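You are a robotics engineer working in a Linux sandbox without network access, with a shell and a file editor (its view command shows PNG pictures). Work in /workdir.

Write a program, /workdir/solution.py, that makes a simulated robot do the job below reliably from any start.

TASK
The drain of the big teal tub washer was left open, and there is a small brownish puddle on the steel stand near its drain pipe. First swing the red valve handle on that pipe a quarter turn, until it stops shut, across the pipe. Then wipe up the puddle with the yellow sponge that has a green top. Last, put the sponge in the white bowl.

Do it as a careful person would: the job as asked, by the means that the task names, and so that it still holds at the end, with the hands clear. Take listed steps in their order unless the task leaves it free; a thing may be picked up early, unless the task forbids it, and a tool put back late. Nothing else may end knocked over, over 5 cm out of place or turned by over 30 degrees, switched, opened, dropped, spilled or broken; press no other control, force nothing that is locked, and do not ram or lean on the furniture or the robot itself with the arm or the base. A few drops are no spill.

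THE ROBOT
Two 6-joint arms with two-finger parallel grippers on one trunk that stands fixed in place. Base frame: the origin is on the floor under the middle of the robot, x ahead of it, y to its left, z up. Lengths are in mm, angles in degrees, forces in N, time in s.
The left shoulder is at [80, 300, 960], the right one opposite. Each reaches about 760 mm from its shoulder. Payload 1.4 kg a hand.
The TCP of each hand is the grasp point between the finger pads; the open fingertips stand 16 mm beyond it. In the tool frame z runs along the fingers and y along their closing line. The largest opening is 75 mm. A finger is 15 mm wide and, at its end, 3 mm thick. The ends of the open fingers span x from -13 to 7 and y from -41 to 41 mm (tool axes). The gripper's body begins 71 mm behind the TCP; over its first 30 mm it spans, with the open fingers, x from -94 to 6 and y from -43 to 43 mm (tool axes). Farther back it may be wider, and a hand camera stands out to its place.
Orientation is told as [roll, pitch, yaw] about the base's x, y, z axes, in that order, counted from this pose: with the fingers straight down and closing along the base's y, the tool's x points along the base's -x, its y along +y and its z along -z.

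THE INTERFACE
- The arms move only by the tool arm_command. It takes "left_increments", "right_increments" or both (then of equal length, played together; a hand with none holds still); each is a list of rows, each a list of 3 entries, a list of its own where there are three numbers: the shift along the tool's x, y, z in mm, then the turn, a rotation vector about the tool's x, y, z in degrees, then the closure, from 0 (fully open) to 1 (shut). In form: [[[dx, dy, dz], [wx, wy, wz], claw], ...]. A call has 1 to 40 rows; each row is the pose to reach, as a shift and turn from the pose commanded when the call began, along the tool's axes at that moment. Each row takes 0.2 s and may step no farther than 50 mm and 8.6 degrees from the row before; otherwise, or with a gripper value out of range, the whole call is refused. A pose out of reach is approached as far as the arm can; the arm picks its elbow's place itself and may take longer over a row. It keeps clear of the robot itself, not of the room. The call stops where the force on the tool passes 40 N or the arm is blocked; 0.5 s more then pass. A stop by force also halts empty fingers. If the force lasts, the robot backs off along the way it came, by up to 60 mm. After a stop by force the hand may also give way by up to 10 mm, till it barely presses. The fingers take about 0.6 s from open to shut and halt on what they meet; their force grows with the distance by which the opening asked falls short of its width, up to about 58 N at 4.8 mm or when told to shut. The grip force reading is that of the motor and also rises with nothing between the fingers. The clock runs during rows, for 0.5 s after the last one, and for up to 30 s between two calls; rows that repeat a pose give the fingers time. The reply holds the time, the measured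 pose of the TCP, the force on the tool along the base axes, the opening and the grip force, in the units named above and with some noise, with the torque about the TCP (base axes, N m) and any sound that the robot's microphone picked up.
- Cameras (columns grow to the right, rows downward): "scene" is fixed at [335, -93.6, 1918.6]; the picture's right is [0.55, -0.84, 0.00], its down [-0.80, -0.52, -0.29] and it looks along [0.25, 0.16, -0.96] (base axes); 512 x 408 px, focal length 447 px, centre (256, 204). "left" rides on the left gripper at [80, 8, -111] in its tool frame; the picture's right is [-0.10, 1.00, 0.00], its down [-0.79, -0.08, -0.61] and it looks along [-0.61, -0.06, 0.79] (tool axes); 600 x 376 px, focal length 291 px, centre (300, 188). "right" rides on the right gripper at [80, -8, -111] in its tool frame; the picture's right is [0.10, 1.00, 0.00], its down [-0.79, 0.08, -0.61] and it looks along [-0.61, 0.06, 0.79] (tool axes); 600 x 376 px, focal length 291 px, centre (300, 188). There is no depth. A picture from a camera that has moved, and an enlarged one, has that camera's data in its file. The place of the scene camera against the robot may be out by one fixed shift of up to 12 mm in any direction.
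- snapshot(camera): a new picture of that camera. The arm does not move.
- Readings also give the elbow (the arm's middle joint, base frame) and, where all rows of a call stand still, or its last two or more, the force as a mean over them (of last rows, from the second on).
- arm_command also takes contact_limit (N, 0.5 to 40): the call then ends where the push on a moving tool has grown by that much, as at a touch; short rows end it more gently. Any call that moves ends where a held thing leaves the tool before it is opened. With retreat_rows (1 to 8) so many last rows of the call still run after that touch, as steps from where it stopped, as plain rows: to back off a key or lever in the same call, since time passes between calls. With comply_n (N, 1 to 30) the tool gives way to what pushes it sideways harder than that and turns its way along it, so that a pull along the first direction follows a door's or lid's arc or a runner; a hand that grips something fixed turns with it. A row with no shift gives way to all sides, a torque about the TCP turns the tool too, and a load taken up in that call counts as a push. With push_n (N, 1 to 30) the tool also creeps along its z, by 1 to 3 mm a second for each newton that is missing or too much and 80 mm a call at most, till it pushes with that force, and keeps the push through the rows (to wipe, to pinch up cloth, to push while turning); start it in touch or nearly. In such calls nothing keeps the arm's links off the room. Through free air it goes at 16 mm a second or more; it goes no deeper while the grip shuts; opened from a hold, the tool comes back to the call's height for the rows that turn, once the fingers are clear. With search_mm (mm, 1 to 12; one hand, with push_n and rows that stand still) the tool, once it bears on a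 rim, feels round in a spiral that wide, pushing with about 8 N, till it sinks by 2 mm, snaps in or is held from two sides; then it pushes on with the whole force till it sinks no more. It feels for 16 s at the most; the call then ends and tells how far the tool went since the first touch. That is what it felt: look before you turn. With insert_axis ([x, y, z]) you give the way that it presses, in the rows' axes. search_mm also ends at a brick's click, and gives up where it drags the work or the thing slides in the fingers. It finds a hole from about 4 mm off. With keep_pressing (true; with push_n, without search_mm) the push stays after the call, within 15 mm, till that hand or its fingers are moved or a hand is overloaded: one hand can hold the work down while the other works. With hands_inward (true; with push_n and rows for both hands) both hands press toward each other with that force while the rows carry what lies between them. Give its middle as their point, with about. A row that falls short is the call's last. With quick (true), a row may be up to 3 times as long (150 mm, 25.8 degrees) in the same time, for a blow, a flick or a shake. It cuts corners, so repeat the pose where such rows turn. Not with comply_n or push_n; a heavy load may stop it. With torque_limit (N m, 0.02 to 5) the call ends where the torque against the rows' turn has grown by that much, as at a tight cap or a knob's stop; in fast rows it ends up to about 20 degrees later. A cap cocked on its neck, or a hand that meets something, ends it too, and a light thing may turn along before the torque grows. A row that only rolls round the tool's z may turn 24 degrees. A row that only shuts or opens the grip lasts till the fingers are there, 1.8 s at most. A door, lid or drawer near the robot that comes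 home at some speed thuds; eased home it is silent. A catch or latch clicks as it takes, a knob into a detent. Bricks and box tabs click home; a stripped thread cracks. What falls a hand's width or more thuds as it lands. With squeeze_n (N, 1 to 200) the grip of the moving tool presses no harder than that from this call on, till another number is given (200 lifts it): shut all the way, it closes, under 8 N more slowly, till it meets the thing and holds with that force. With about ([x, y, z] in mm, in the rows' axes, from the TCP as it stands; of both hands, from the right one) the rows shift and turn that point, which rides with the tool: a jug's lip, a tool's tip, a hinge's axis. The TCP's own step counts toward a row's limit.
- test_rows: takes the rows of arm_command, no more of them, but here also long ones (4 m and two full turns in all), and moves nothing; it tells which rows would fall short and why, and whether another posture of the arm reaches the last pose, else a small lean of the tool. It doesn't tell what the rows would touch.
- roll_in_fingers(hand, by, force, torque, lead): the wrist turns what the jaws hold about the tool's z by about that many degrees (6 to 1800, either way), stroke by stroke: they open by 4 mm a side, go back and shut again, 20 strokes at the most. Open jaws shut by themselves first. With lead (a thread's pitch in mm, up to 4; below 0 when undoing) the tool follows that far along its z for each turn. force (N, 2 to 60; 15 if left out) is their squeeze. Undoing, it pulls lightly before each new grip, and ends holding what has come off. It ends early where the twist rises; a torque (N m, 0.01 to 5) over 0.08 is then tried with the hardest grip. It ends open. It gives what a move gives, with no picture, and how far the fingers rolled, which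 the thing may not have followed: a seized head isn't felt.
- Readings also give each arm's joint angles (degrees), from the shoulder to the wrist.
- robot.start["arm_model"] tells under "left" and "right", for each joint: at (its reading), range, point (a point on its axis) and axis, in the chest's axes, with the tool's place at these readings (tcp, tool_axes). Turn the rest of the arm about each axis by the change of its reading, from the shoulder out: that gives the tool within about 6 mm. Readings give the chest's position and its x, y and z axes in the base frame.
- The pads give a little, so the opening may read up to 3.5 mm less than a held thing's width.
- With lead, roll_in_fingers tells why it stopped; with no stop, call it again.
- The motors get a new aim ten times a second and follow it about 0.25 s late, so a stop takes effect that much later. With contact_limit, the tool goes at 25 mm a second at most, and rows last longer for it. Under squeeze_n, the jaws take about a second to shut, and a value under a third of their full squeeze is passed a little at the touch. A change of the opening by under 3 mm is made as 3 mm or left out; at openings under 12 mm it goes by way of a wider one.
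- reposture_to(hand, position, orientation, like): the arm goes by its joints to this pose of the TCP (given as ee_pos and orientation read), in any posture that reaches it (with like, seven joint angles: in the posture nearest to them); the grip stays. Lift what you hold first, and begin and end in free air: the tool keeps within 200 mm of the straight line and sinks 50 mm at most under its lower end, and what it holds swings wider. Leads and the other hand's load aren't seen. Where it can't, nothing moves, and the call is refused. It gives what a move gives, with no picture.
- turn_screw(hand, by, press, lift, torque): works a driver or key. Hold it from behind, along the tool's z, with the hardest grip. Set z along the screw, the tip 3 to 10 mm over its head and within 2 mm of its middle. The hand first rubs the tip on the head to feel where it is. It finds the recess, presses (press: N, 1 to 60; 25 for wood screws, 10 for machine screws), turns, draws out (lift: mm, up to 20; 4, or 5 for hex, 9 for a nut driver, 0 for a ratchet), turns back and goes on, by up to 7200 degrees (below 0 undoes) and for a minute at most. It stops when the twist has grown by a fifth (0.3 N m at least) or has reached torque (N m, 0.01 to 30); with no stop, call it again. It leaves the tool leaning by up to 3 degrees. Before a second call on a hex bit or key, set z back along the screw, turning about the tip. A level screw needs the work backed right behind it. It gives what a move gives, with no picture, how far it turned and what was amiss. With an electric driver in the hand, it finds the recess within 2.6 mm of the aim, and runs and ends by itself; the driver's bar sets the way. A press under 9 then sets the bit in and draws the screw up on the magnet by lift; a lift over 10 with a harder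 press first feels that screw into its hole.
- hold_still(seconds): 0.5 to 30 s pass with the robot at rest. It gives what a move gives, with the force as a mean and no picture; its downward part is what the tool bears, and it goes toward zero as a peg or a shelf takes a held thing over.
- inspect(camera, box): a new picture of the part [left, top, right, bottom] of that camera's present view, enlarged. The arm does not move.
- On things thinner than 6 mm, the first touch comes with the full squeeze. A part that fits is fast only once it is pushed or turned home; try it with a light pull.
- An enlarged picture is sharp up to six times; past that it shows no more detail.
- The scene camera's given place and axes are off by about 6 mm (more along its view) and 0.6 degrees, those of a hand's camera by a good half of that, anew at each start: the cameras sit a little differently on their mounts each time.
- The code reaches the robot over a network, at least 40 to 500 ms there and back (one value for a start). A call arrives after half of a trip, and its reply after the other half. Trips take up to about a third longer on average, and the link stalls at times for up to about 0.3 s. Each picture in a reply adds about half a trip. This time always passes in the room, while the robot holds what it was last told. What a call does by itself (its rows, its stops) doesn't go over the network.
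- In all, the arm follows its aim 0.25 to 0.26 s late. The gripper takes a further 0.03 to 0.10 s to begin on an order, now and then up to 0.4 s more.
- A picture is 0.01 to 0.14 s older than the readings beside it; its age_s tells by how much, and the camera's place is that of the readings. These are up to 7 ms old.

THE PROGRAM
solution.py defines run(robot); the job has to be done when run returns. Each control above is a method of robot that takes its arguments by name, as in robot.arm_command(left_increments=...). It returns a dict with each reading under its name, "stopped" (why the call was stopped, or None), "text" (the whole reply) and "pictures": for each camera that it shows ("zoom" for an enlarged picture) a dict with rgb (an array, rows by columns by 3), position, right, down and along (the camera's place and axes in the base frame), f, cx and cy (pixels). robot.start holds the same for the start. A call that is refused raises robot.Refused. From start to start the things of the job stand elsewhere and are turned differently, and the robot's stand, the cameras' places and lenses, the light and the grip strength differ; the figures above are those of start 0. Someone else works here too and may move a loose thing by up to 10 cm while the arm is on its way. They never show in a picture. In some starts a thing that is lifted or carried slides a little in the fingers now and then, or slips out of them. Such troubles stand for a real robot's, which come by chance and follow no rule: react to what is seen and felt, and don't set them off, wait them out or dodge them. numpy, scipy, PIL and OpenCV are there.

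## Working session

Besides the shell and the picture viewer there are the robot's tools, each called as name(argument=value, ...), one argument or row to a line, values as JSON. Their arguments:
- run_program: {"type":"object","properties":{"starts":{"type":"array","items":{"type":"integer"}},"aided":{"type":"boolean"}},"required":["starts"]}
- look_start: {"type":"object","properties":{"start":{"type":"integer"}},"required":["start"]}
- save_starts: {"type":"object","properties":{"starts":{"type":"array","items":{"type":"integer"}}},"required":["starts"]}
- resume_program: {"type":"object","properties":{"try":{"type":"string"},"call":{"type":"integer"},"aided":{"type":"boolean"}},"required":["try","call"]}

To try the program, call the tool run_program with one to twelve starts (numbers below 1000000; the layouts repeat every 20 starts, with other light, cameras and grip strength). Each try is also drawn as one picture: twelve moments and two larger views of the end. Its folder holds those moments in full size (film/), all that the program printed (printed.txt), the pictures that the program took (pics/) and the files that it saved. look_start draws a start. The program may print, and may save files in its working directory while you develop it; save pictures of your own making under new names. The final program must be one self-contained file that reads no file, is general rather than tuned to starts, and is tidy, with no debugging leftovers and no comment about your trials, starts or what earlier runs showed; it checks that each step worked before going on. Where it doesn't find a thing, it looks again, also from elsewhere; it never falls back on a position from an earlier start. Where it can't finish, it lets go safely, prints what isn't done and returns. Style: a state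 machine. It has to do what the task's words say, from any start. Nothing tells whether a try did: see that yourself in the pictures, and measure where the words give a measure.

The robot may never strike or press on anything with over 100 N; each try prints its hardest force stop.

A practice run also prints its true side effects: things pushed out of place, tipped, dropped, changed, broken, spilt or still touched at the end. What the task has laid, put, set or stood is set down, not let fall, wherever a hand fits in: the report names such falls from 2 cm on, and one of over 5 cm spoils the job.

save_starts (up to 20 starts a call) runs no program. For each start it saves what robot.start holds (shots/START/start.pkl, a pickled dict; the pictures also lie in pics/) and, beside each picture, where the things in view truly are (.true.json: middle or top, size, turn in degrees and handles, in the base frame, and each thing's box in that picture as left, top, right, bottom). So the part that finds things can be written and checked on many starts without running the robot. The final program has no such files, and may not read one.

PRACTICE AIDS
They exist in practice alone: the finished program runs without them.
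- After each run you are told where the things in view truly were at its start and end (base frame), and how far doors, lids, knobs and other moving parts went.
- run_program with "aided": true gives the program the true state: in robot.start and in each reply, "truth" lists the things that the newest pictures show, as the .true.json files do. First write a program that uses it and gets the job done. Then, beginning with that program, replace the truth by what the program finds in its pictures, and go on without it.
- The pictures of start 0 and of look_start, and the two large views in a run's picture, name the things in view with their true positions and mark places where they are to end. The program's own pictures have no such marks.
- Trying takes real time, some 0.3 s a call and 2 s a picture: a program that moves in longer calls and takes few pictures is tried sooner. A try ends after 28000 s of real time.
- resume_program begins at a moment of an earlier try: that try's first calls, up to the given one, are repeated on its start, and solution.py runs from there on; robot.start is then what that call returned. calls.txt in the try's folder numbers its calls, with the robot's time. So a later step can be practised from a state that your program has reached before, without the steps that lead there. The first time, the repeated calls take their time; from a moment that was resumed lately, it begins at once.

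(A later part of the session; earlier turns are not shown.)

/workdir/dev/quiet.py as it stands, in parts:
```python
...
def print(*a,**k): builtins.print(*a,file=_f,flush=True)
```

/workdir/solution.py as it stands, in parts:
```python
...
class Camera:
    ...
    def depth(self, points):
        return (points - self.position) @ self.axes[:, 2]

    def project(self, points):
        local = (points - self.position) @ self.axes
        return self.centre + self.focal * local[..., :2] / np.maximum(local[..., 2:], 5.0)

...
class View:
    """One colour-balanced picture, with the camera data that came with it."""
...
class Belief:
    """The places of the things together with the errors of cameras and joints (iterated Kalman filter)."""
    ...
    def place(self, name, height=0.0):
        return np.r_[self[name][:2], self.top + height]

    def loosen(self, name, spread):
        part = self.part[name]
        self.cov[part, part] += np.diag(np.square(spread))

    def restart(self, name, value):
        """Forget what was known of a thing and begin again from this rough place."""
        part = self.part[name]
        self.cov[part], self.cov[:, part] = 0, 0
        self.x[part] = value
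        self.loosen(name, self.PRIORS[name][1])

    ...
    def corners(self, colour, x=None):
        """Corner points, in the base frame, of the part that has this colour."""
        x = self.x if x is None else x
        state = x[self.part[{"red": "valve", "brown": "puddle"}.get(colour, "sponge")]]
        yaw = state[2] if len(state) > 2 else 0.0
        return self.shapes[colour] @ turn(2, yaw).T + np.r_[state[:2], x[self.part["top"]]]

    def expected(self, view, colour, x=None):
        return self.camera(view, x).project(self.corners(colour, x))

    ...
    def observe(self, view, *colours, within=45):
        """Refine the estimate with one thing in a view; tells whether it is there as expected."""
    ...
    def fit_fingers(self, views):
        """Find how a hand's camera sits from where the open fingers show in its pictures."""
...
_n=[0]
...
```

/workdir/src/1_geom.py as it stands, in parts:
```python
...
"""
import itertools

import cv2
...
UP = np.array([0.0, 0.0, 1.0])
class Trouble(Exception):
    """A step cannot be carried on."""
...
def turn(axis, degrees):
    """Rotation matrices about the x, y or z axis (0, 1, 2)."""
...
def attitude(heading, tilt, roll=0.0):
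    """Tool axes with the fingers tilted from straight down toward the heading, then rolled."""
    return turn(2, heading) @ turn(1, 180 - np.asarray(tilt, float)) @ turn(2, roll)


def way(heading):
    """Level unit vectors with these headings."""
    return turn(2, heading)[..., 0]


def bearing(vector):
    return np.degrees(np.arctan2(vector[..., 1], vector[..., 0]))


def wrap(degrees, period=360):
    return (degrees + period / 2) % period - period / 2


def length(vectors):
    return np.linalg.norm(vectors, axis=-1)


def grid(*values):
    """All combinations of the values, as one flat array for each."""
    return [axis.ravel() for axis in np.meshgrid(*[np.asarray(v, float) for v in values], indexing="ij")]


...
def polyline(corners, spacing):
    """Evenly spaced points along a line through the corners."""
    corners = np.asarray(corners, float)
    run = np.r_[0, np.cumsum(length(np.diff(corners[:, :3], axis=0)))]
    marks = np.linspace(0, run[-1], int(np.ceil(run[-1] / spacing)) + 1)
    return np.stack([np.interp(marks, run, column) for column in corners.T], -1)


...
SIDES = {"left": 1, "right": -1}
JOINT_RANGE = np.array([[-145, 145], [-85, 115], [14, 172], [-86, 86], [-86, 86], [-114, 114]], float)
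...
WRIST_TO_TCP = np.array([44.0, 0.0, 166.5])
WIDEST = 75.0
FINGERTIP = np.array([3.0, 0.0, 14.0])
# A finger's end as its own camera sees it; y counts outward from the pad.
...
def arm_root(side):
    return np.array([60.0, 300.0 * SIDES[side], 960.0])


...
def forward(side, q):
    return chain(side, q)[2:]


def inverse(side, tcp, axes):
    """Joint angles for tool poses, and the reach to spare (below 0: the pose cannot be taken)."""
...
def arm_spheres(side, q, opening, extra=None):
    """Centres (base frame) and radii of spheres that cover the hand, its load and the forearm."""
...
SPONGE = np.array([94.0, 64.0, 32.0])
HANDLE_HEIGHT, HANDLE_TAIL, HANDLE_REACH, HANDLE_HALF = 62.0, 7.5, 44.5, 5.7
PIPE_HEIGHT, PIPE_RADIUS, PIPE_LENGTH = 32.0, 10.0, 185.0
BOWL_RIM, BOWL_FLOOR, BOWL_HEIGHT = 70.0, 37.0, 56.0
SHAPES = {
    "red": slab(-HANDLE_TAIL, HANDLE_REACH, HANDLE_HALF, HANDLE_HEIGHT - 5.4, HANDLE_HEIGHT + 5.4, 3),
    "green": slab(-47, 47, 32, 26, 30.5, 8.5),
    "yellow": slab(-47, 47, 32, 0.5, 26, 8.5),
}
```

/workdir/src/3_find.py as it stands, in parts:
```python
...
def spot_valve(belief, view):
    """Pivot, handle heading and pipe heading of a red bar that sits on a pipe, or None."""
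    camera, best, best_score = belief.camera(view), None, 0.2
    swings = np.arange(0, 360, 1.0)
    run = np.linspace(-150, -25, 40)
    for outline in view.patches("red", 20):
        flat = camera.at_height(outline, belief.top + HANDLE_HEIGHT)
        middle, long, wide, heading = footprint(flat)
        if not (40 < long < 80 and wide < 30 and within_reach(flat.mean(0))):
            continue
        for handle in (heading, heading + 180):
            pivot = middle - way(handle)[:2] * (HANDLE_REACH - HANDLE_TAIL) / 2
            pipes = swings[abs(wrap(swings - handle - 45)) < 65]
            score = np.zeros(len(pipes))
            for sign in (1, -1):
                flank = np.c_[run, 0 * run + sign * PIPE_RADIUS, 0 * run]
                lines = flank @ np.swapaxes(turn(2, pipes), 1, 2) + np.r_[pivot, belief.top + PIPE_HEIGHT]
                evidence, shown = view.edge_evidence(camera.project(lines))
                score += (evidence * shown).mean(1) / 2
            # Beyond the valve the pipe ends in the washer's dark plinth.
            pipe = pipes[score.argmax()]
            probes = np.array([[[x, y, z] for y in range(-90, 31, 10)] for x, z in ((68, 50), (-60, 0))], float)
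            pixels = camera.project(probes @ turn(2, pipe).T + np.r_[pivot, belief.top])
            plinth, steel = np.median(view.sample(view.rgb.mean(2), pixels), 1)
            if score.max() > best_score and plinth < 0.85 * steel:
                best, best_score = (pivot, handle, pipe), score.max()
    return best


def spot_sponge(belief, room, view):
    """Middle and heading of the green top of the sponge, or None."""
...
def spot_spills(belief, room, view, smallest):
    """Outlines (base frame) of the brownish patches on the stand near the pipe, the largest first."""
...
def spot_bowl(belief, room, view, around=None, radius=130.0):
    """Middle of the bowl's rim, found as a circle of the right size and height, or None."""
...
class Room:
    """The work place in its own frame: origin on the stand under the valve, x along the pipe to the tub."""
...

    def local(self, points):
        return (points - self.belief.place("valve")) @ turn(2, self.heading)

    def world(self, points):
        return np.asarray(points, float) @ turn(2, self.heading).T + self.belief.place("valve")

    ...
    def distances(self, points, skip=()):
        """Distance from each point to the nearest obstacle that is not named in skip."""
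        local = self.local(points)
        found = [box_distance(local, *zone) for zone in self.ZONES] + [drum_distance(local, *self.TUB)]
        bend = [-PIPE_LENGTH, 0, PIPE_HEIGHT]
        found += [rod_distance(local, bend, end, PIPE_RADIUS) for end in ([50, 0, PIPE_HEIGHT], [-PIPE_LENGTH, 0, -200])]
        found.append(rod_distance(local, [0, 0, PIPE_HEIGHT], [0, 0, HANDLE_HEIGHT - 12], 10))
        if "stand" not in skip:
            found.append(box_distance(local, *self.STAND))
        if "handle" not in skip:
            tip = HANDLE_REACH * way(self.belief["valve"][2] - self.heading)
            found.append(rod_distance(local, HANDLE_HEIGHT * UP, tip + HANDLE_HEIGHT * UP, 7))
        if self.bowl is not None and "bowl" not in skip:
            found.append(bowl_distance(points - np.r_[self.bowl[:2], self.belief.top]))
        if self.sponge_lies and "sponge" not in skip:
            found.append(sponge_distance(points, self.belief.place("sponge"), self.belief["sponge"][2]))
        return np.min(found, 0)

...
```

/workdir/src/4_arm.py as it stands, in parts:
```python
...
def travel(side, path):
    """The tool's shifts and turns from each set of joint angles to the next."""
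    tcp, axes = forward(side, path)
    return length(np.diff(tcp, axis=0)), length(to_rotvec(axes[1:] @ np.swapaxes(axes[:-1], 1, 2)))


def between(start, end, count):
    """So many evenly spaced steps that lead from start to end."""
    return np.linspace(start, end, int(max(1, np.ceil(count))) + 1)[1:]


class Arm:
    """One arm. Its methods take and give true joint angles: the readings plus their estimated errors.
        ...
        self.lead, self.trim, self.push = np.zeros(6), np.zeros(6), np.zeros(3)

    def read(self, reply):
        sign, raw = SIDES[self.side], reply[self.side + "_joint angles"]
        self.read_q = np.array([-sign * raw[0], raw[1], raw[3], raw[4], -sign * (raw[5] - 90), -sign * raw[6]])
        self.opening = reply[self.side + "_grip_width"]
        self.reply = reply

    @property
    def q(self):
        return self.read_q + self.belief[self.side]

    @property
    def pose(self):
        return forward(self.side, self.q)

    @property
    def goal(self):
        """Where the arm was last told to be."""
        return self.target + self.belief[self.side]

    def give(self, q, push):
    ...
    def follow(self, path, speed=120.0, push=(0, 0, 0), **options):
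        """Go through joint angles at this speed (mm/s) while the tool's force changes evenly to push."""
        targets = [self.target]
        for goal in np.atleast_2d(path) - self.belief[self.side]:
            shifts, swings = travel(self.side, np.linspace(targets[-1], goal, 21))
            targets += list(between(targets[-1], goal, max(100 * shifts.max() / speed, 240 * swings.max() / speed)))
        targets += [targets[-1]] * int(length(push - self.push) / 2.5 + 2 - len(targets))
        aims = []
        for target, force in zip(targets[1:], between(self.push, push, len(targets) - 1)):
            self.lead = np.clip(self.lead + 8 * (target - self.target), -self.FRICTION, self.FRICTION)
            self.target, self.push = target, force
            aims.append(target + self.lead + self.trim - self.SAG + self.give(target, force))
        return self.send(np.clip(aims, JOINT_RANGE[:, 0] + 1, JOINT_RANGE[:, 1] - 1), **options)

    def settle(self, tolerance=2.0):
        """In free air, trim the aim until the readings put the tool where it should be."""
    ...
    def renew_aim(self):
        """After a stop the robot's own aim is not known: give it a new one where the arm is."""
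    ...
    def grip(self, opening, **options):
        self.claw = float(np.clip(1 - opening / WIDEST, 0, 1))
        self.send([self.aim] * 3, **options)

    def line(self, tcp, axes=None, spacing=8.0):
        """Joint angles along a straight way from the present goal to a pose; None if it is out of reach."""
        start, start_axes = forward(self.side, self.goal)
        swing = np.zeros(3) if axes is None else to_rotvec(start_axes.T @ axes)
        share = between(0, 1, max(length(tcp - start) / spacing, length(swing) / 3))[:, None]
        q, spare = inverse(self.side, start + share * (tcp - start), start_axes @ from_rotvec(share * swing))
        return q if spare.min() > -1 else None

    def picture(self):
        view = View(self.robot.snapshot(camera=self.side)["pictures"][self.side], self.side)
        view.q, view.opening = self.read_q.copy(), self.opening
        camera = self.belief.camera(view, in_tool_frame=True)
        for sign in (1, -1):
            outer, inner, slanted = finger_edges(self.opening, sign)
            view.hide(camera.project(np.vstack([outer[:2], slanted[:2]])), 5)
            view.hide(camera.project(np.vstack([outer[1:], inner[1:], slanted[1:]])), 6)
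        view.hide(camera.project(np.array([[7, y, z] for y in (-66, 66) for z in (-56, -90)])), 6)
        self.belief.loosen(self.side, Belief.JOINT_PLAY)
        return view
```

```bash
cd /workdir; cat > src/5_plan.py <<'E'
# ---------------------------------------------------------------- planning

FORK, FORK_RADIUS, FORK_OPENING = np.array([-1.0, 0.0, 1.0]), 29.0, 36.0
GRASP_HEIGHT = 23.0


def cheapest(costs, extra_cost, count=150):
    """Index of the best candidate, once a costly extra term is added for the cheapest few; or None."""
    best, lowest = None, np.inf
    for i in np.argsort(costs)[:count]:
        if costs[i] >= lowest:
            break
        total = costs[i] + extra_cost(i)
        if total < lowest:
            best, lowest = i, total
    return best


def shortfall(value, wanted, least):
    """A cost that grows as a value falls below what is wanted, and is infinite below the least."""
    return np.where(value < least, np.inf, np.maximum(wanted - value, 0))


def plan_route(room, arm, goal, skip=()):
    """Waypoints from the arm's present goal to a new one, lifted as far as is needed to keep clear."""
    start, shoulder = arm.goal, np.eye(6)[1]
    lifts = sorted(zip(*grid(*[[0, 4, 8, 14, 22, 32]] * 2)), key=sum)
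    routes = [[start - first * shoulder, goal - second * shoulder, goal] for first, second in lifts]
    routes += [[start - first * shoulder, np.r_[start[0], TUCKED], np.r_[goal[0], TUCKED], goal - second * shoulder, goal]
               for first, second in lifts]
    for route in routes:
        path = np.vstack([start] + [between(a, b, abs(b - a).max()) for a, b in zip([start] + route, route)])
        gaps = room.gaps(arm.side, path, arm.opening, arm.load, skip).min(1)
        run = np.r_[0, np.cumsum(travel(arm.side, path)[0])]
        needed = np.minimum(gaps[0] + 0.1 * run, gaps[-1] + 0.1 * (run[-1] - run)).clip(None, 22) - 2
        if (gaps >= needed).all() and (path[:, 1] > JOINT_RANGE[1, 0]).all():
            return route
    raise Trouble("there is no clear way for the arm")


def plan_look(room, arm, point, distance, swing=0.0, roll=0.0):
    """Joint angles that point the fingers at a place from this far, as steeply as they can."""
    off, tilt, back = grid(np.arange(-40, 41, 10), np.arange(15, 66, 5), distance * np.array([1, 1.3, 1.7]))
    axes = attitude(bearing(point - arm_root(arm.side)) + swing + off, tilt, roll)
    q, spare = inverse(arm.side, point - back[:, None] * axes[..., 2], axes)
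    costs = tilt + 0.5 * abs(off) + 30 * back / distance + shortfall(spare, 20, 8)
    best = cheapest(costs, lambda i: shortfall(room.gaps(arm.side, q[i], WIDEST, arm.load).min(), 35, 18), 250)
    return None if best is None else q[best]


def plan_swing(room, arm):
    """Joint angles that fork the valve handle and carry it round, and the handle's angle at each.

    The fingers cannot stand upright this far out, so the hand both turns and rolls to keep the
    pads along the handle.
    """
    first, share = room.handle_angle, np.linspace(0, 1, 19)
    angles = first + share * (SHUT - 24 - first)
    start, end, tilt, rise, ahead = [values[:, None] for values in grid(
        np.arange(-40, 31, 10), np.arange(-70, 11, 10), np.arange(32, 77, 4), [-12, -6, 0], [0, 12, 22])]
    headings, tilts = start + share * (end - start), tilt + share * rise
    across = np.radians(headings - (first - ahead + share * (SHUT - 12 - first + ahead)))
    rolls = np.degrees(np.arctan2(np.sin(across), np.cos(across) * np.cos(np.radians(tilts))))
    axes = attitude(room.heading + headings, tilts, rolls)
    q, spare = inverse(arm.side, room.world(FORK_RADIUS * way(angles) + HANDLE_HEIGHT * UP) - axes @ FORK, axes)
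    costs = tilts.mean(1) + 0.2 * abs(rolls).mean(1) + 0.3 * ahead[:, 0] + 0.1 * abs(rolls[:, 0])

    def crowding(i):
        gaps = room.gaps(arm.side, q[i, :1], FORK_OPENING, skip=["handle"]), room.gaps(arm.side, q[i], 18, skip=["handle"])
        return 3 * shortfall(min(gap.min() for gap in gaps), 7, 0)
    best = cheapest(costs + shortfall(spare.min(1), 12, 6), crowding, 300)
    if best is None:
        raise Trouble("the valve handle cannot be reached")
    return q[best], angles


def held_sponge(tilt, behind):
    """Middle of the sponge's foot, and its axes, in the tool frame of a grasp."""
    axes = attitude(0, tilt).T
    return axes @ [behind, 0, -GRASP_HEIGHT], axes


def sponge_spheres(foot, axes):
    """Points on the sponge's edges, as spheres of no size."""
    rim = SHAPES["yellow"][:16] * [1, 1, 0]
    rim = polyline(np.vstack([rim, rim[0]]), 14)
    points = np.vstack([rim, rim + SPONGE[2] * UP]) @ axes.T + foot
    return np.c_[points, np.zeros(len(points))]


def plan_grasp(room, arm, reach):
    """Joint angles, tilt and distance behind the middle for taking the sponge by its long sides.

    With that grasp the sponge's middle has to get as far from the arm's root as reach, if it can.
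    """
    belief = room.belief
    flip, skew, tilt, behind = grid([0, 180], [-5, 0, 5], np.arange(20, 57, 2), np.arange(0, 33, 4))
    headings = belief["sponge"][2] + flip
    axes = attitude(headings + skew, tilt)
    q, spare = inverse(arm.side, belief.place("sponge", GRASP_HEIGHT) - behind[:, None] * way(headings), axes)
    farthest = arm_root(arm.side) * [1, 1, 0] + np.c_[reach - behind, 0 * tilt, belief.top + GRASP_HEIGHT + 0 * tilt]
    later = inverse(arm.side, farthest, attitude(0, tilt))[1]
    costs = 0.5 * abs(tilt - 42) + 0.4 * behind + abs(skew) + shortfall(spare, 14, 5) + 1.5 * np.maximum(14 - later, 0)
    best = cheapest(costs, lambda i: 1.5 * shortfall(room.gaps(arm.side, q[i], WIDEST, skip=["sponge"]).min(), 7, 3), 500)
    return None if best is None else (q[best], tilt[best], behind[best])


def plan_stroke(room, arm, grasp, spot, half):
    """Joint angles for a wiping stroke over a spot, from near to far and as long as the reach allows."""
    foot, lying = grasp
    out = bearing(spot - arm_root(arm.side))
    swing, short = grid(np.arange(-40, 41, 10), np.arange(0, half + 30, 5))
    axes = (turn(2, out + swing) @ lying.T)[:, None]
    runs = np.linspace(-half - 0.5 * short, half - short, 7, axis=1)
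    q, spare = inverse(arm.side, spot + runs[..., None] * way(out) - axes @ foot, axes)
    costs = 0.3 * abs(swing) + short + shortfall(spare.min(1), 10, 5)
    best = cheapest(costs, lambda i: 3 * shortfall(room.gaps(arm.side, q[i], arm.opening, arm.load, ["stand"]).min(), 15, 3))
    return None if best is None else q[best]


def plan_release(room, arm, grasp):
    """Joint angles that hold the sponge as low as it can be over the middle of the bowl."""
    foot, lying = grasp
    floor = np.r_[room.bowl[:2], room.belief.top]
    out = bearing(floor - arm_root(arm.side))
    swing, pitch, short, height = grid(np.arange(-45, 46, 15), np.arange(-18, 19, 3), [0, 5, 10, 15], np.arange(14, 50, 3))
    axes = turn(2, out + swing) @ turn(1, pitch) @ lying.T
    middle = foot + lying[:, 2] * SPONGE[2] / 2
    places = floor - short[:, None] * way(out) + (height + SPONGE[2] / 2)[:, None] * UP
    q, spare = inverse(arm.side, places - axes @ middle, axes)
    costs = height + 0.7 * short + 0.2 * abs(pitch) + 0.05 * abs(swing) + shortfall(spare, 10, 5)

    def crowding(i):
        hand = min(room.gaps(arm.side, q[i], opening).min() for opening in (arm.opening, WIDEST))
        return 2 * shortfall(hand, 6, 1) + 2 * shortfall(room.gaps(arm.side, q[i], arm.opening, arm.load).min(), 0, -3)
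    best = cheapest(costs, crowding, 1500)
    if best is None:
        raise Trouble("the bowl cannot be reached")
    return q[best]

E
python - <<'E'
s=open('/workdir/src/1_geom.py').read()
s=s.replace("WIDEST = 75.0\n","TUCKED = np.array([-30.0, 125.0, 40.0, 0.0, 0.0])\nWIDEST = 75.0\n")
s=s.replace("PIPE_HEIGHT, PIPE_RADIUS","SHUT = -90.0\nPIPE_HEIGHT, PIPE_RADIUS",1)
s=s.replace("import itertools\n","import collections\nimport enum\n")
open('/workdir/src/1_geom.py','w').write(s)
s=open('/workdir/src/3_find.py').read()
s=s.replace('''    def local(self, points):''','''    @property
    def handle_angle(self):
        """0 with the valve handle along the pipe, SHUT with it across."""
        return wrap(self.belief["valve"][2] - self.heading)

    def local(self, points):''')
s=s.replace('way(self.belief["valve"][2] - self.heading)','way(self.handle_angle)')
s=s.replace("((68, 50), (-60, 0))","((75, 60), (-60, 0))")
open('/workdir/src/3_find.py','w').write(s)
s=open('/workdir/src/4_arm.py').read()
s=s.replace('''        targets = [self.target]
''','''        self.renew_aim()
        targets = [self.target]
''')
open('/workdir/src/4_arm.py','w').write(s)
E
cat > src/6_job.py <<'E'
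# ---------------------------------------------------------------- the job

State = enum.Enum("State", "CLEAR_VIEW FIND_VALVE SHUT_VALVE FIND_PUDDLE FIND_SPONGE SHIFT_SPONGE GRASP_SPONGE "
                           "WIPE CHECK_STAND PUT_IN_BOWL CHECK_BOWL DONE")


class Job:
    """The state machine. Each state is a method that returns the next state."""

    def __init__(self, robot):
        self.robot, self.belief = robot, Belief()
        self.arms = {side: Arm(robot, side, self.belief) for side in SIDES}
        self.room = self.arm = self.grasp = self.gain = None
        self.spills = []
        self.valve_shut = self.wiped = self.in_bowl = False
        self.fitted = set()

    def run(self):
        state, visits = State.CLEAR_VIEW, collections.Counter()
        while state is not State.DONE:
            visits[state] += 1
            if visits[state] > 4:
                break
            state = getattr(self, state.name.lower())()
        for arm in self.arms.values():
            self.park(arm)

    # -------- looking

    def scene(self, around=None, span=200.0):
        """A picture of the scene camera, or of so many mm round a place, with the arms masked out."""
        if around is None:
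            view = self.whole = View(self.robot.snapshot(camera="scene")["pictures"]["scene"], "scene")
        else:
            camera, size = self.belief.camera(self.whole), np.array(self.whole.hidden.shape[::-1])
            half = min(0.5, span / 2 * camera.focal / camera.depth(around) / size[1]) * size
            middle = np.clip(camera.project(around), half, size - half)
            box = [int(value) for value in np.r_[middle - half, middle + half]]
            view = View(self.robot.inspect(camera="scene", box=box)["pictures"]["zoom"], "scene", self.whole.gain)
        camera = self.belief.camera(view)
        for arm in self.arms.values():
            centres, radii = arm_spheres(arm.side, arm.q, arm.opening)
            for pixel, radius in zip(camera.project(centres), (radii + 12) * camera.focal / camera.depth(centres)):
                cv2.circle(view.hidden, (int(pixel[0]), int(pixel[1])), int(radius), 1, -1)
        return view

    def look(self, arm, point, distance, swing=0.0, roll=0.0):
        """A picture of a place from the hand's camera, or None if the hand cannot get there."""
        goal = plan_look(self.room, arm, point, distance, swing, roll)
        if goal is None:
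            return None
        self.move(arm, goal)
        return arm.picture()

    def refine(self, view):
        """Take in the things that stay where they are."""
        self.belief.observe(view, "red")
        if "brown" in self.belief.shapes:
            self.belief.observe(view, "brown")

    def study(self, arm, point, colours, angles):
        """Look at a thing from several sides; tells in how many pictures it was as expected."""
        views = [view for view in (self.look(arm, point, *angle) for angle in angles) if view]
        if views and arm.side not in self.fitted and self.belief.fit_fingers(views):
            self.fitted.add(arm.side)
        seen = 0
        for view in views:
            seen += self.belief.observe(view, *colours)
            for other in (["red"], ["brown"]):
                if other != colours and other[0] in self.belief.shapes:
                    self.belief.observe(view, *other)
        return seen

    # -------- moving

    def nearest_arm(self, *places):
        return min(self.arms.values(), key=lambda arm: max(length((p - arm_root(arm.side))[:2]) for p in places))

    def move(self, arm, goal, speed=170.0, skip=()):
        arm.renew_aim()
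        if not arm.follow(plan_route(self.room, arm, goal, skip), speed):
            raise Trouble("the arm was stopped on its way")

    def slide(self, arm, shift, speed=50.0, **options):
        arm.renew_aim()
        path = arm.line(forward(arm.side, arm.goal)[0] + shift)
        return path is not None and arm.follow(path, speed, **options)

    def park(self, arm):
        goal = np.r_[np.clip(arm.goal[0], -20, 20) + 45 * SIDES[arm.side], TUCKED]
        if abs(arm.goal - goal)[1:].max() > 5:
            self.move(arm, goal, 220)

    # -------- the states

    def clear_view(self):
        for arm in self.arms.values():
            tcp, axes = arm.pose
            arm.follow(arm.line(np.r_[tcp[:2], max(tcp[2], 975)], axes @ turn(1, -10)))
            arm.follow(np.r_[np.clip(arm.q[0] + 25 * SIDES[arm.side], -70, 70), TUCKED], 220)
        return State.FIND_VALVE

    def find_valve(self):
        belief = self.belief
        view = self.scene()
        pivot, handle, pipe = spot_valve(belief, view)
        belief.restart("valve", [*pivot, handle])
        room = self.room = Room(belief, pipe)
        belief.observe(self.scene(belief.place("valve", HANDLE_HEIGHT), 180), "red")
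        belief.restart("sponge", spot_sponge(belief, room, view))
        belief.observe(self.scene(belief.place("sponge", 30), 180), "green", "yellow")
        room.sponge_lies = True
        room.bowl = spot_bowl(belief, room, view)
        self.scene(room.bowl, 260)
        near = self.scene(room.world([-30, 140, 0]), 300)
        spill = spot_spills(belief, room, near, 300)[0]
        belief.restart("puddle", spill.mean(0)[:2])
        belief.shapes["brown"] = (spill - spill.mean(0))[::8]
        belief.observe(near, "brown")
        self.arm = self.nearest_arm(belief.place("valve"))
        self.study(self.arm, belief.place("valve", HANDLE_HEIGHT), ["red"], [(210, 20, -20), (150, -20, 20), (90, 0, 0)])
        return State.SHUT_VALVE

    def shut_valve(self):
        arm, room, belief = self.arm, self.room, self.belief
        path, angles = plan_swing(room, arm)
        tcp, axes = forward(arm.side, path[0])
        arm.grip(FORK_OPENING)
        self.move(arm, inverse(arm.side, tcp - 24 * axes[:, 2] + 10 * UP, axes)[0], 100)
        belief.observe(arm.picture(), "red")
        path, angles = plan_swing(room, arm)
        arm.follow(arm.line(*forward(arm.side, path[0])), 40)
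        arm.settle()
        arm.grip(13)
        near_stop = max(1, np.argmax(angles < SHUT + 8))
        reached = []
        if arm.follow(path[:near_stop], 45):
            for q in path[near_stop:]:
                if not arm.follow(q, 30):
                    break
                tcp, axes = arm.pose
                reached.append(bearing(room.local(tcp + axes @ FORK)))
        arm.follow(arm.q)
        arm.grip(FORK_OPENING)
        arm.aim_known = False
        self.slide(arm, -30 * arm.pose[1][:, 2] + 6 * UP)
        belief["valve"][2] = room.heading + SHUT
        belief.loosen("valve", [0, 0, 25])
        self.slide(arm, 25 * UP - 15 * arm.pose[1][:, 2], 80)
        arm.grip(WIDEST)
        belief.observe(self.look(arm, belief.place("valve", HANDLE_HEIGHT), 110), "red")
        if room.handle_angle > SHUT + 3:
            return State.SHUT_VALVE
        self.valve_shut = True
        return State.FIND_SPONGE

    def find_sponge(self):
        belief, room = self.belief, self.room
        places = [belief.place("sponge"), belief.place("puddle"), room.bowl]
        arm = self.arm = self.nearest_arm(*places)
        for other in self.arms.values():
            if other is not arm:
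                self.park(other)
        self.study(arm, belief.place("sponge", 15), ["green", "yellow"], [(210, -20, -20), (130, 15, 15)])
        return State.GRASP_SPONGE

    def grasp_sponge(self):
        arm, room, belief = self.arm, self.room, self.belief
        reach = max(length((belief.place("puddle") - arm_root(arm.side))[:2]) + 10, length((room.bowl - arm_root(arm.side))[:2]) - 25)
        q, tilt, behind = plan_grasp(room, arm, reach)
        tcp, axes = forward(arm.side, q)
        self.move(arm, inverse(arm.side, tcp + 45 * UP, axes)[0], 120)
        belief.observe(arm.picture(), "green", "yellow")
        q, tilt, behind = plan_grasp(room, arm, reach)
        tcp, axes = forward(arm.side, q)
        arm.follow(arm.line(tcp + 30 * UP, axes), 60)
        arm.settle()
        arm.follow(arm.line(tcp, axes), 40)
        arm.settle()
        arm.picture()
        arm.grip(0, squeeze_n=25)
        self.grasp = held_sponge(tilt, behind)
        arm.load, room.sponge_lies = sponge_spheres(*self.grasp), False
        self.slide(arm, 30 * UP)
        arm.picture()
        return State.WIPE

    def wipe(self):
        arm, room, belief = self.arm, self.room, self.belief
        spot = belief.place("puddle")
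        out = bearing(spot - arm_root(arm.side))
        for lane in (0, -25, 25):
            path = plan_stroke(room, arm, self.grasp, spot + lane * way(out + 90), 30)
            tcp, axes = forward(arm.side, path[0])
            self.move(arm, inverse(arm.side, tcp + 18 * UP, axes)[0], 100)
            arm.follow(path[0], 40)
            arm.follow(path[0], push=-4 * UP)
            arm.follow(path, 50, push=-4 * UP)
            arm.follow(path[::-1], 50, push=-4 * UP)
            arm.follow(path[0])
            self.slide(arm, 18 * UP)
            self.scene(spot, 300)
        return State.PUT_IN_BOWL

    def put_in_bowl(self):
        arm, room, belief = self.arm, self.room, self.belief
        q = plan_release(room, arm, self.grasp)
        tcp, axes = forward(arm.side, q)
        self.move(arm, inverse(arm.side, tcp + 60 * UP, axes)[0], 100)
        self.scene(room.bowl, 260)
        arm.settle()
        arm.follow(arm.line(tcp, axes), 35)
        arm.settle()
        arm.picture()
        arm.grip(WIDEST)
        arm.load, arm.aim_known = None, False
        self.slide(arm, 50 * UP - 15 * axes[:, 2])
        self.park(arm)
        self.scene()
        self.scene(room.bowl, 260)
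        return State.DONE


def run(robot):
    Job(robot).run()
E
cat > dev/hook.py <<'E'

# ================================================================ development hook
import builtins,pickle,json,time,re,traceback
np.set_printoptions(suppress=True,linewidth=220,precision=1)
_f=open('log.txt','w');_J=[None];_n=[0]
def log(*a): builtins.print(*a,file=_f,flush=True)
def thing(r,n):
    t=[x for x in r.get('truth',[]) if x['name']==n];return t[0] if t else None
def dump(B,view,tag,room=None,extra=()):
    o=cv2.resize(np.uint8(np.clip(view.rgb[:,:,::-1],0,255)),None,fx=2,fy=2,interpolation=cv2.INTER_CUBIC);cam=B.camera(view)
    def poly(P,c,closed=True): cv2.polylines(o,[np.int32((cam.project(np.array(P,float))+.5)*2*8)],closed,c,1,cv2.LINE_AA,3)
    for col in B.shapes:
        P=B.corners(col)
        if cam.depth(P).min()>20:
            if col=='brown':poly(P,(255,255,0))
            else:
                for h in np.split(P,2):poly(h,(255,255,0))
    if room is not None and room.bowl is not None and cam.depth(room.bowl)>90: poly(room.bowl+BOWL_RIM*way(np.arange(0,360,10)),(255,0,255))
    for P in extra: poly(P,(0,0,255))
    cs,_=cv2.findContours(cv2.resize(view.hidden,None,fx=2,fy=2),cv2.RETR_LIST,cv2.CHAIN_APPROX_SIMPLE);cv2.drawContours(o,cs,-1,(0,160,255),1)
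    cv2.imwrite('d%02d_%s.jpg'%(view.n,tag),o)
_pending=[]
def flush():
    while _pending:
        v=_pending.pop(0);J=_J[0];dump(J.belief,v,v.tag,J.room)
        w=View.__new__(View);d=dict(v.__dict__);d['rgb']=np.uint8(np.clip(v.rgb*v.gain,0,255));d['camera']=dict(v.camera.__dict__)
        pickle.dump((d,J.belief.x.copy(),J.room and (J.room.heading,J.room.bowl)),open('v%02d.pkl'%v.n,'wb'))
def _wrap(owner,name,after=None,before=None):
    f=owner[name] if isinstance(owner,dict) else getattr(owner,name)
    def g(*a,**k):
        if before:before(*a,**k)
        t=time.process_time();r=f(*a,**k);g.dt=time.process_time()-t
        if after:after(r,*a,**k)
        return r
    if isinstance(owner,dict):owner[name]=g
    else:setattr(owner,name,g)
    return g
_state=['']
def _view(v,*a,**k):
    _n[0]+=1;v.n=_n[0];v.tag=_state[0]+'_'+v.source;_pending.append(v);log('   pic',v.n,v.tag)
_wrap(Arm,'picture',_view);_wrap(Job,'scene',_view)
_wrap(Job,'__init__',lambda r,self,robot:_J.__setitem__(0,self))
for _s in State:
    if hasattr(Job,_s.name.lower()):
        _wrap(Job,_s.name.lower(),lambda r,self:flush(),lambda self,_s=_s:(_state.__setitem__(0,_s.name.lower()),log('==',_s.name,'t',max(a.reply['t'] for a in self.arms.values()))))
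def _obs(r,B,view,*c,**k):
    log('   obs',view.n,c[0],r,getattr(B,'last',None) and np.array(B.last),B[{'red':'valve','brown':'puddle'}.get(c[0],'sponge')],'top %.1f'%B.top);B.last=None
_wrap(Belief,'observe',_obs)
def _sent(r,a,aims,**k):
    if a.reply['stopped'] or not r or re.search('sound|hear|thud|click',a.reply['text']):log('   !!',a.side,a.reply['stopped'],[l for l in a.reply['text'].split('\n') if re.search('reach|sound|hear|thud|click',l)])
    p,R=a.pose;J=_J[0];sp=thing(a.reply,'sponge');v=thing(a.reply,'washer drain valve');s=''
    if sp and 'valve' not in _state[0] and 'corners' in sp:
        c=np.array(sp['corners']);e=[c[1]-c[0],c[2]-c[1]];s='sp %s %.0f top %s'%(np.array(sp['centre']),wrap(bearing(max(e,key=length)),180),sp['top_z'])
    if v and 'valve' in _state[0]:s='v %.1f'%v['now']+(' pos %.0f'%bearing(J.room.local(p+R@FORK)) if J.room else '')
    log('  ',a.side[0],'t%.0f'%a.reply['t'],p,'h%.0f t%.0f'%(bearing(R[:,2]),np.degrees(np.arccos(-R[2,2]))),'miss',p-forward(a.side,a.goal)[0],'F',np.round(a.reply[a.side+'_wrist_force']),'w%.1f/%.0f'%(a.opening,a.reply[a.side+'_finger_force']),s)
_wrap(Arm,'send',_sent,lambda *a,**k:flush() if _state[0] not in('find_valve','find_sponge') else None)
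for _p in [k for k in list(globals()) if k.startswith('plan_') and k not in('plan_route','plan_look')]:
    _wrap(globals(),_p,lambda r,*a,_p=_p,**k:log('  ',_p,'%.1fs'%globals()[_p].dt,None if r is None else r[1:] if _p=='plan_grasp' else ''))
_run=run
def run(robot):
    try:_run(robot)
    finally:flush()
E
cat > dev/b.sh <<'E'
#!/bin/bash
cd /workdir; cat src/[1-6]*.py dev/hook.py ${1:+dev/$1.py} > solution.py; python -c "import ast;ast.parse(open('solution.py').read())"
E
dev/b.sh
```

```text
(no output)
```

run_program(
  starts=[10],
  aided=true,
)

```text
start 10: the program ran to its end; ended at 185 s after 117 calls; force stops 0; side effects: none; picture: runs/010_start10/film.png
truly, at the start (base frame, mm): washer drain valve middle [623.0, -130.0, 919.0], turned to 90.0 degrees (shut 0.0, open 90.0); sponge middle [648.0, 167.0, 878.0]; enamel bowl middle [655.0, 406.0, 890.0], turned -29.0 degrees; steel beaker middle [540.0, 550.0, 912.0], turned -180.0 degrees; blue flannel middle [583.0, -622.0, 865.0], its own corners [[483.0, -518.0, 865.0], [477.0, -715.0, 865.0], [676.0, -722.0, 865.0], [681.0, -525.0, 865.0]], 100% lying open; steriliser door middle [784.0, 295.0, 987.0], turned to 0.0 degrees (shut 0.0, open 105.0); steel beaker middle [540.0, 680.0, 912.0], turned -90.0 degrees; washing tablet middle [780.0, 100.0, 869.0], turned -90.0 degrees
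truly, at the end (base frame, mm): washer drain valve middle [610.0, -143.0, 919.0], turned to -0.0 degrees (shut 0.0, open 90.0); sponge middle [645.0, 394.0, 897.0]; enamel bowl middle [653.0, 393.0, 890.0], turned -27.0 degrees; steel beaker middle [540.0, 550.0, 912.0], turned -180.0 degrees; blue flannel middle [583.0, -622.0, 865.0], its own corners [[483.0, -518.0, 865.0], [477.0, -715.0, 865.0], [676.0, -722.0, 865.0], [681.0, -525.0, 865.0]], 100% lying open; steel beaker middle [540.0, 680.0, 912.0], turned -90.0 degrees
truly, parts that move: washer drain valve turns from 0 (shut) to 90 (open) degrees: 90 at the start, -0 to 90 on the way, -0 at the end; steriliser door turns from 0 (shut) to 105 (open) degrees: 0 at the start, 0 to 0 on the way, 0 at the end; washer lid turns from 0 (shut) to 92 (open) degrees: -0 at the start, -0 to -0 on the way, -0 at the end; washer crank turns from 0 (shut) to 360 (open) degrees: 0 at the start, 0 to 0 on the way, 0 at the end; steriliser key slides from 0 (shut) to 3 (open) mm: -0 at the start, -0 to -0 on the way, -0 at the end; backflush valve turns from 0 (shut) to 90 (open) degrees: -0 at the start, -0 to -0 on the way, -0 at the end; filter pump slides from 0 (shut) to 60 (open) mm: -0 at the start, -0 to -0 on the way, -0 at the end
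```

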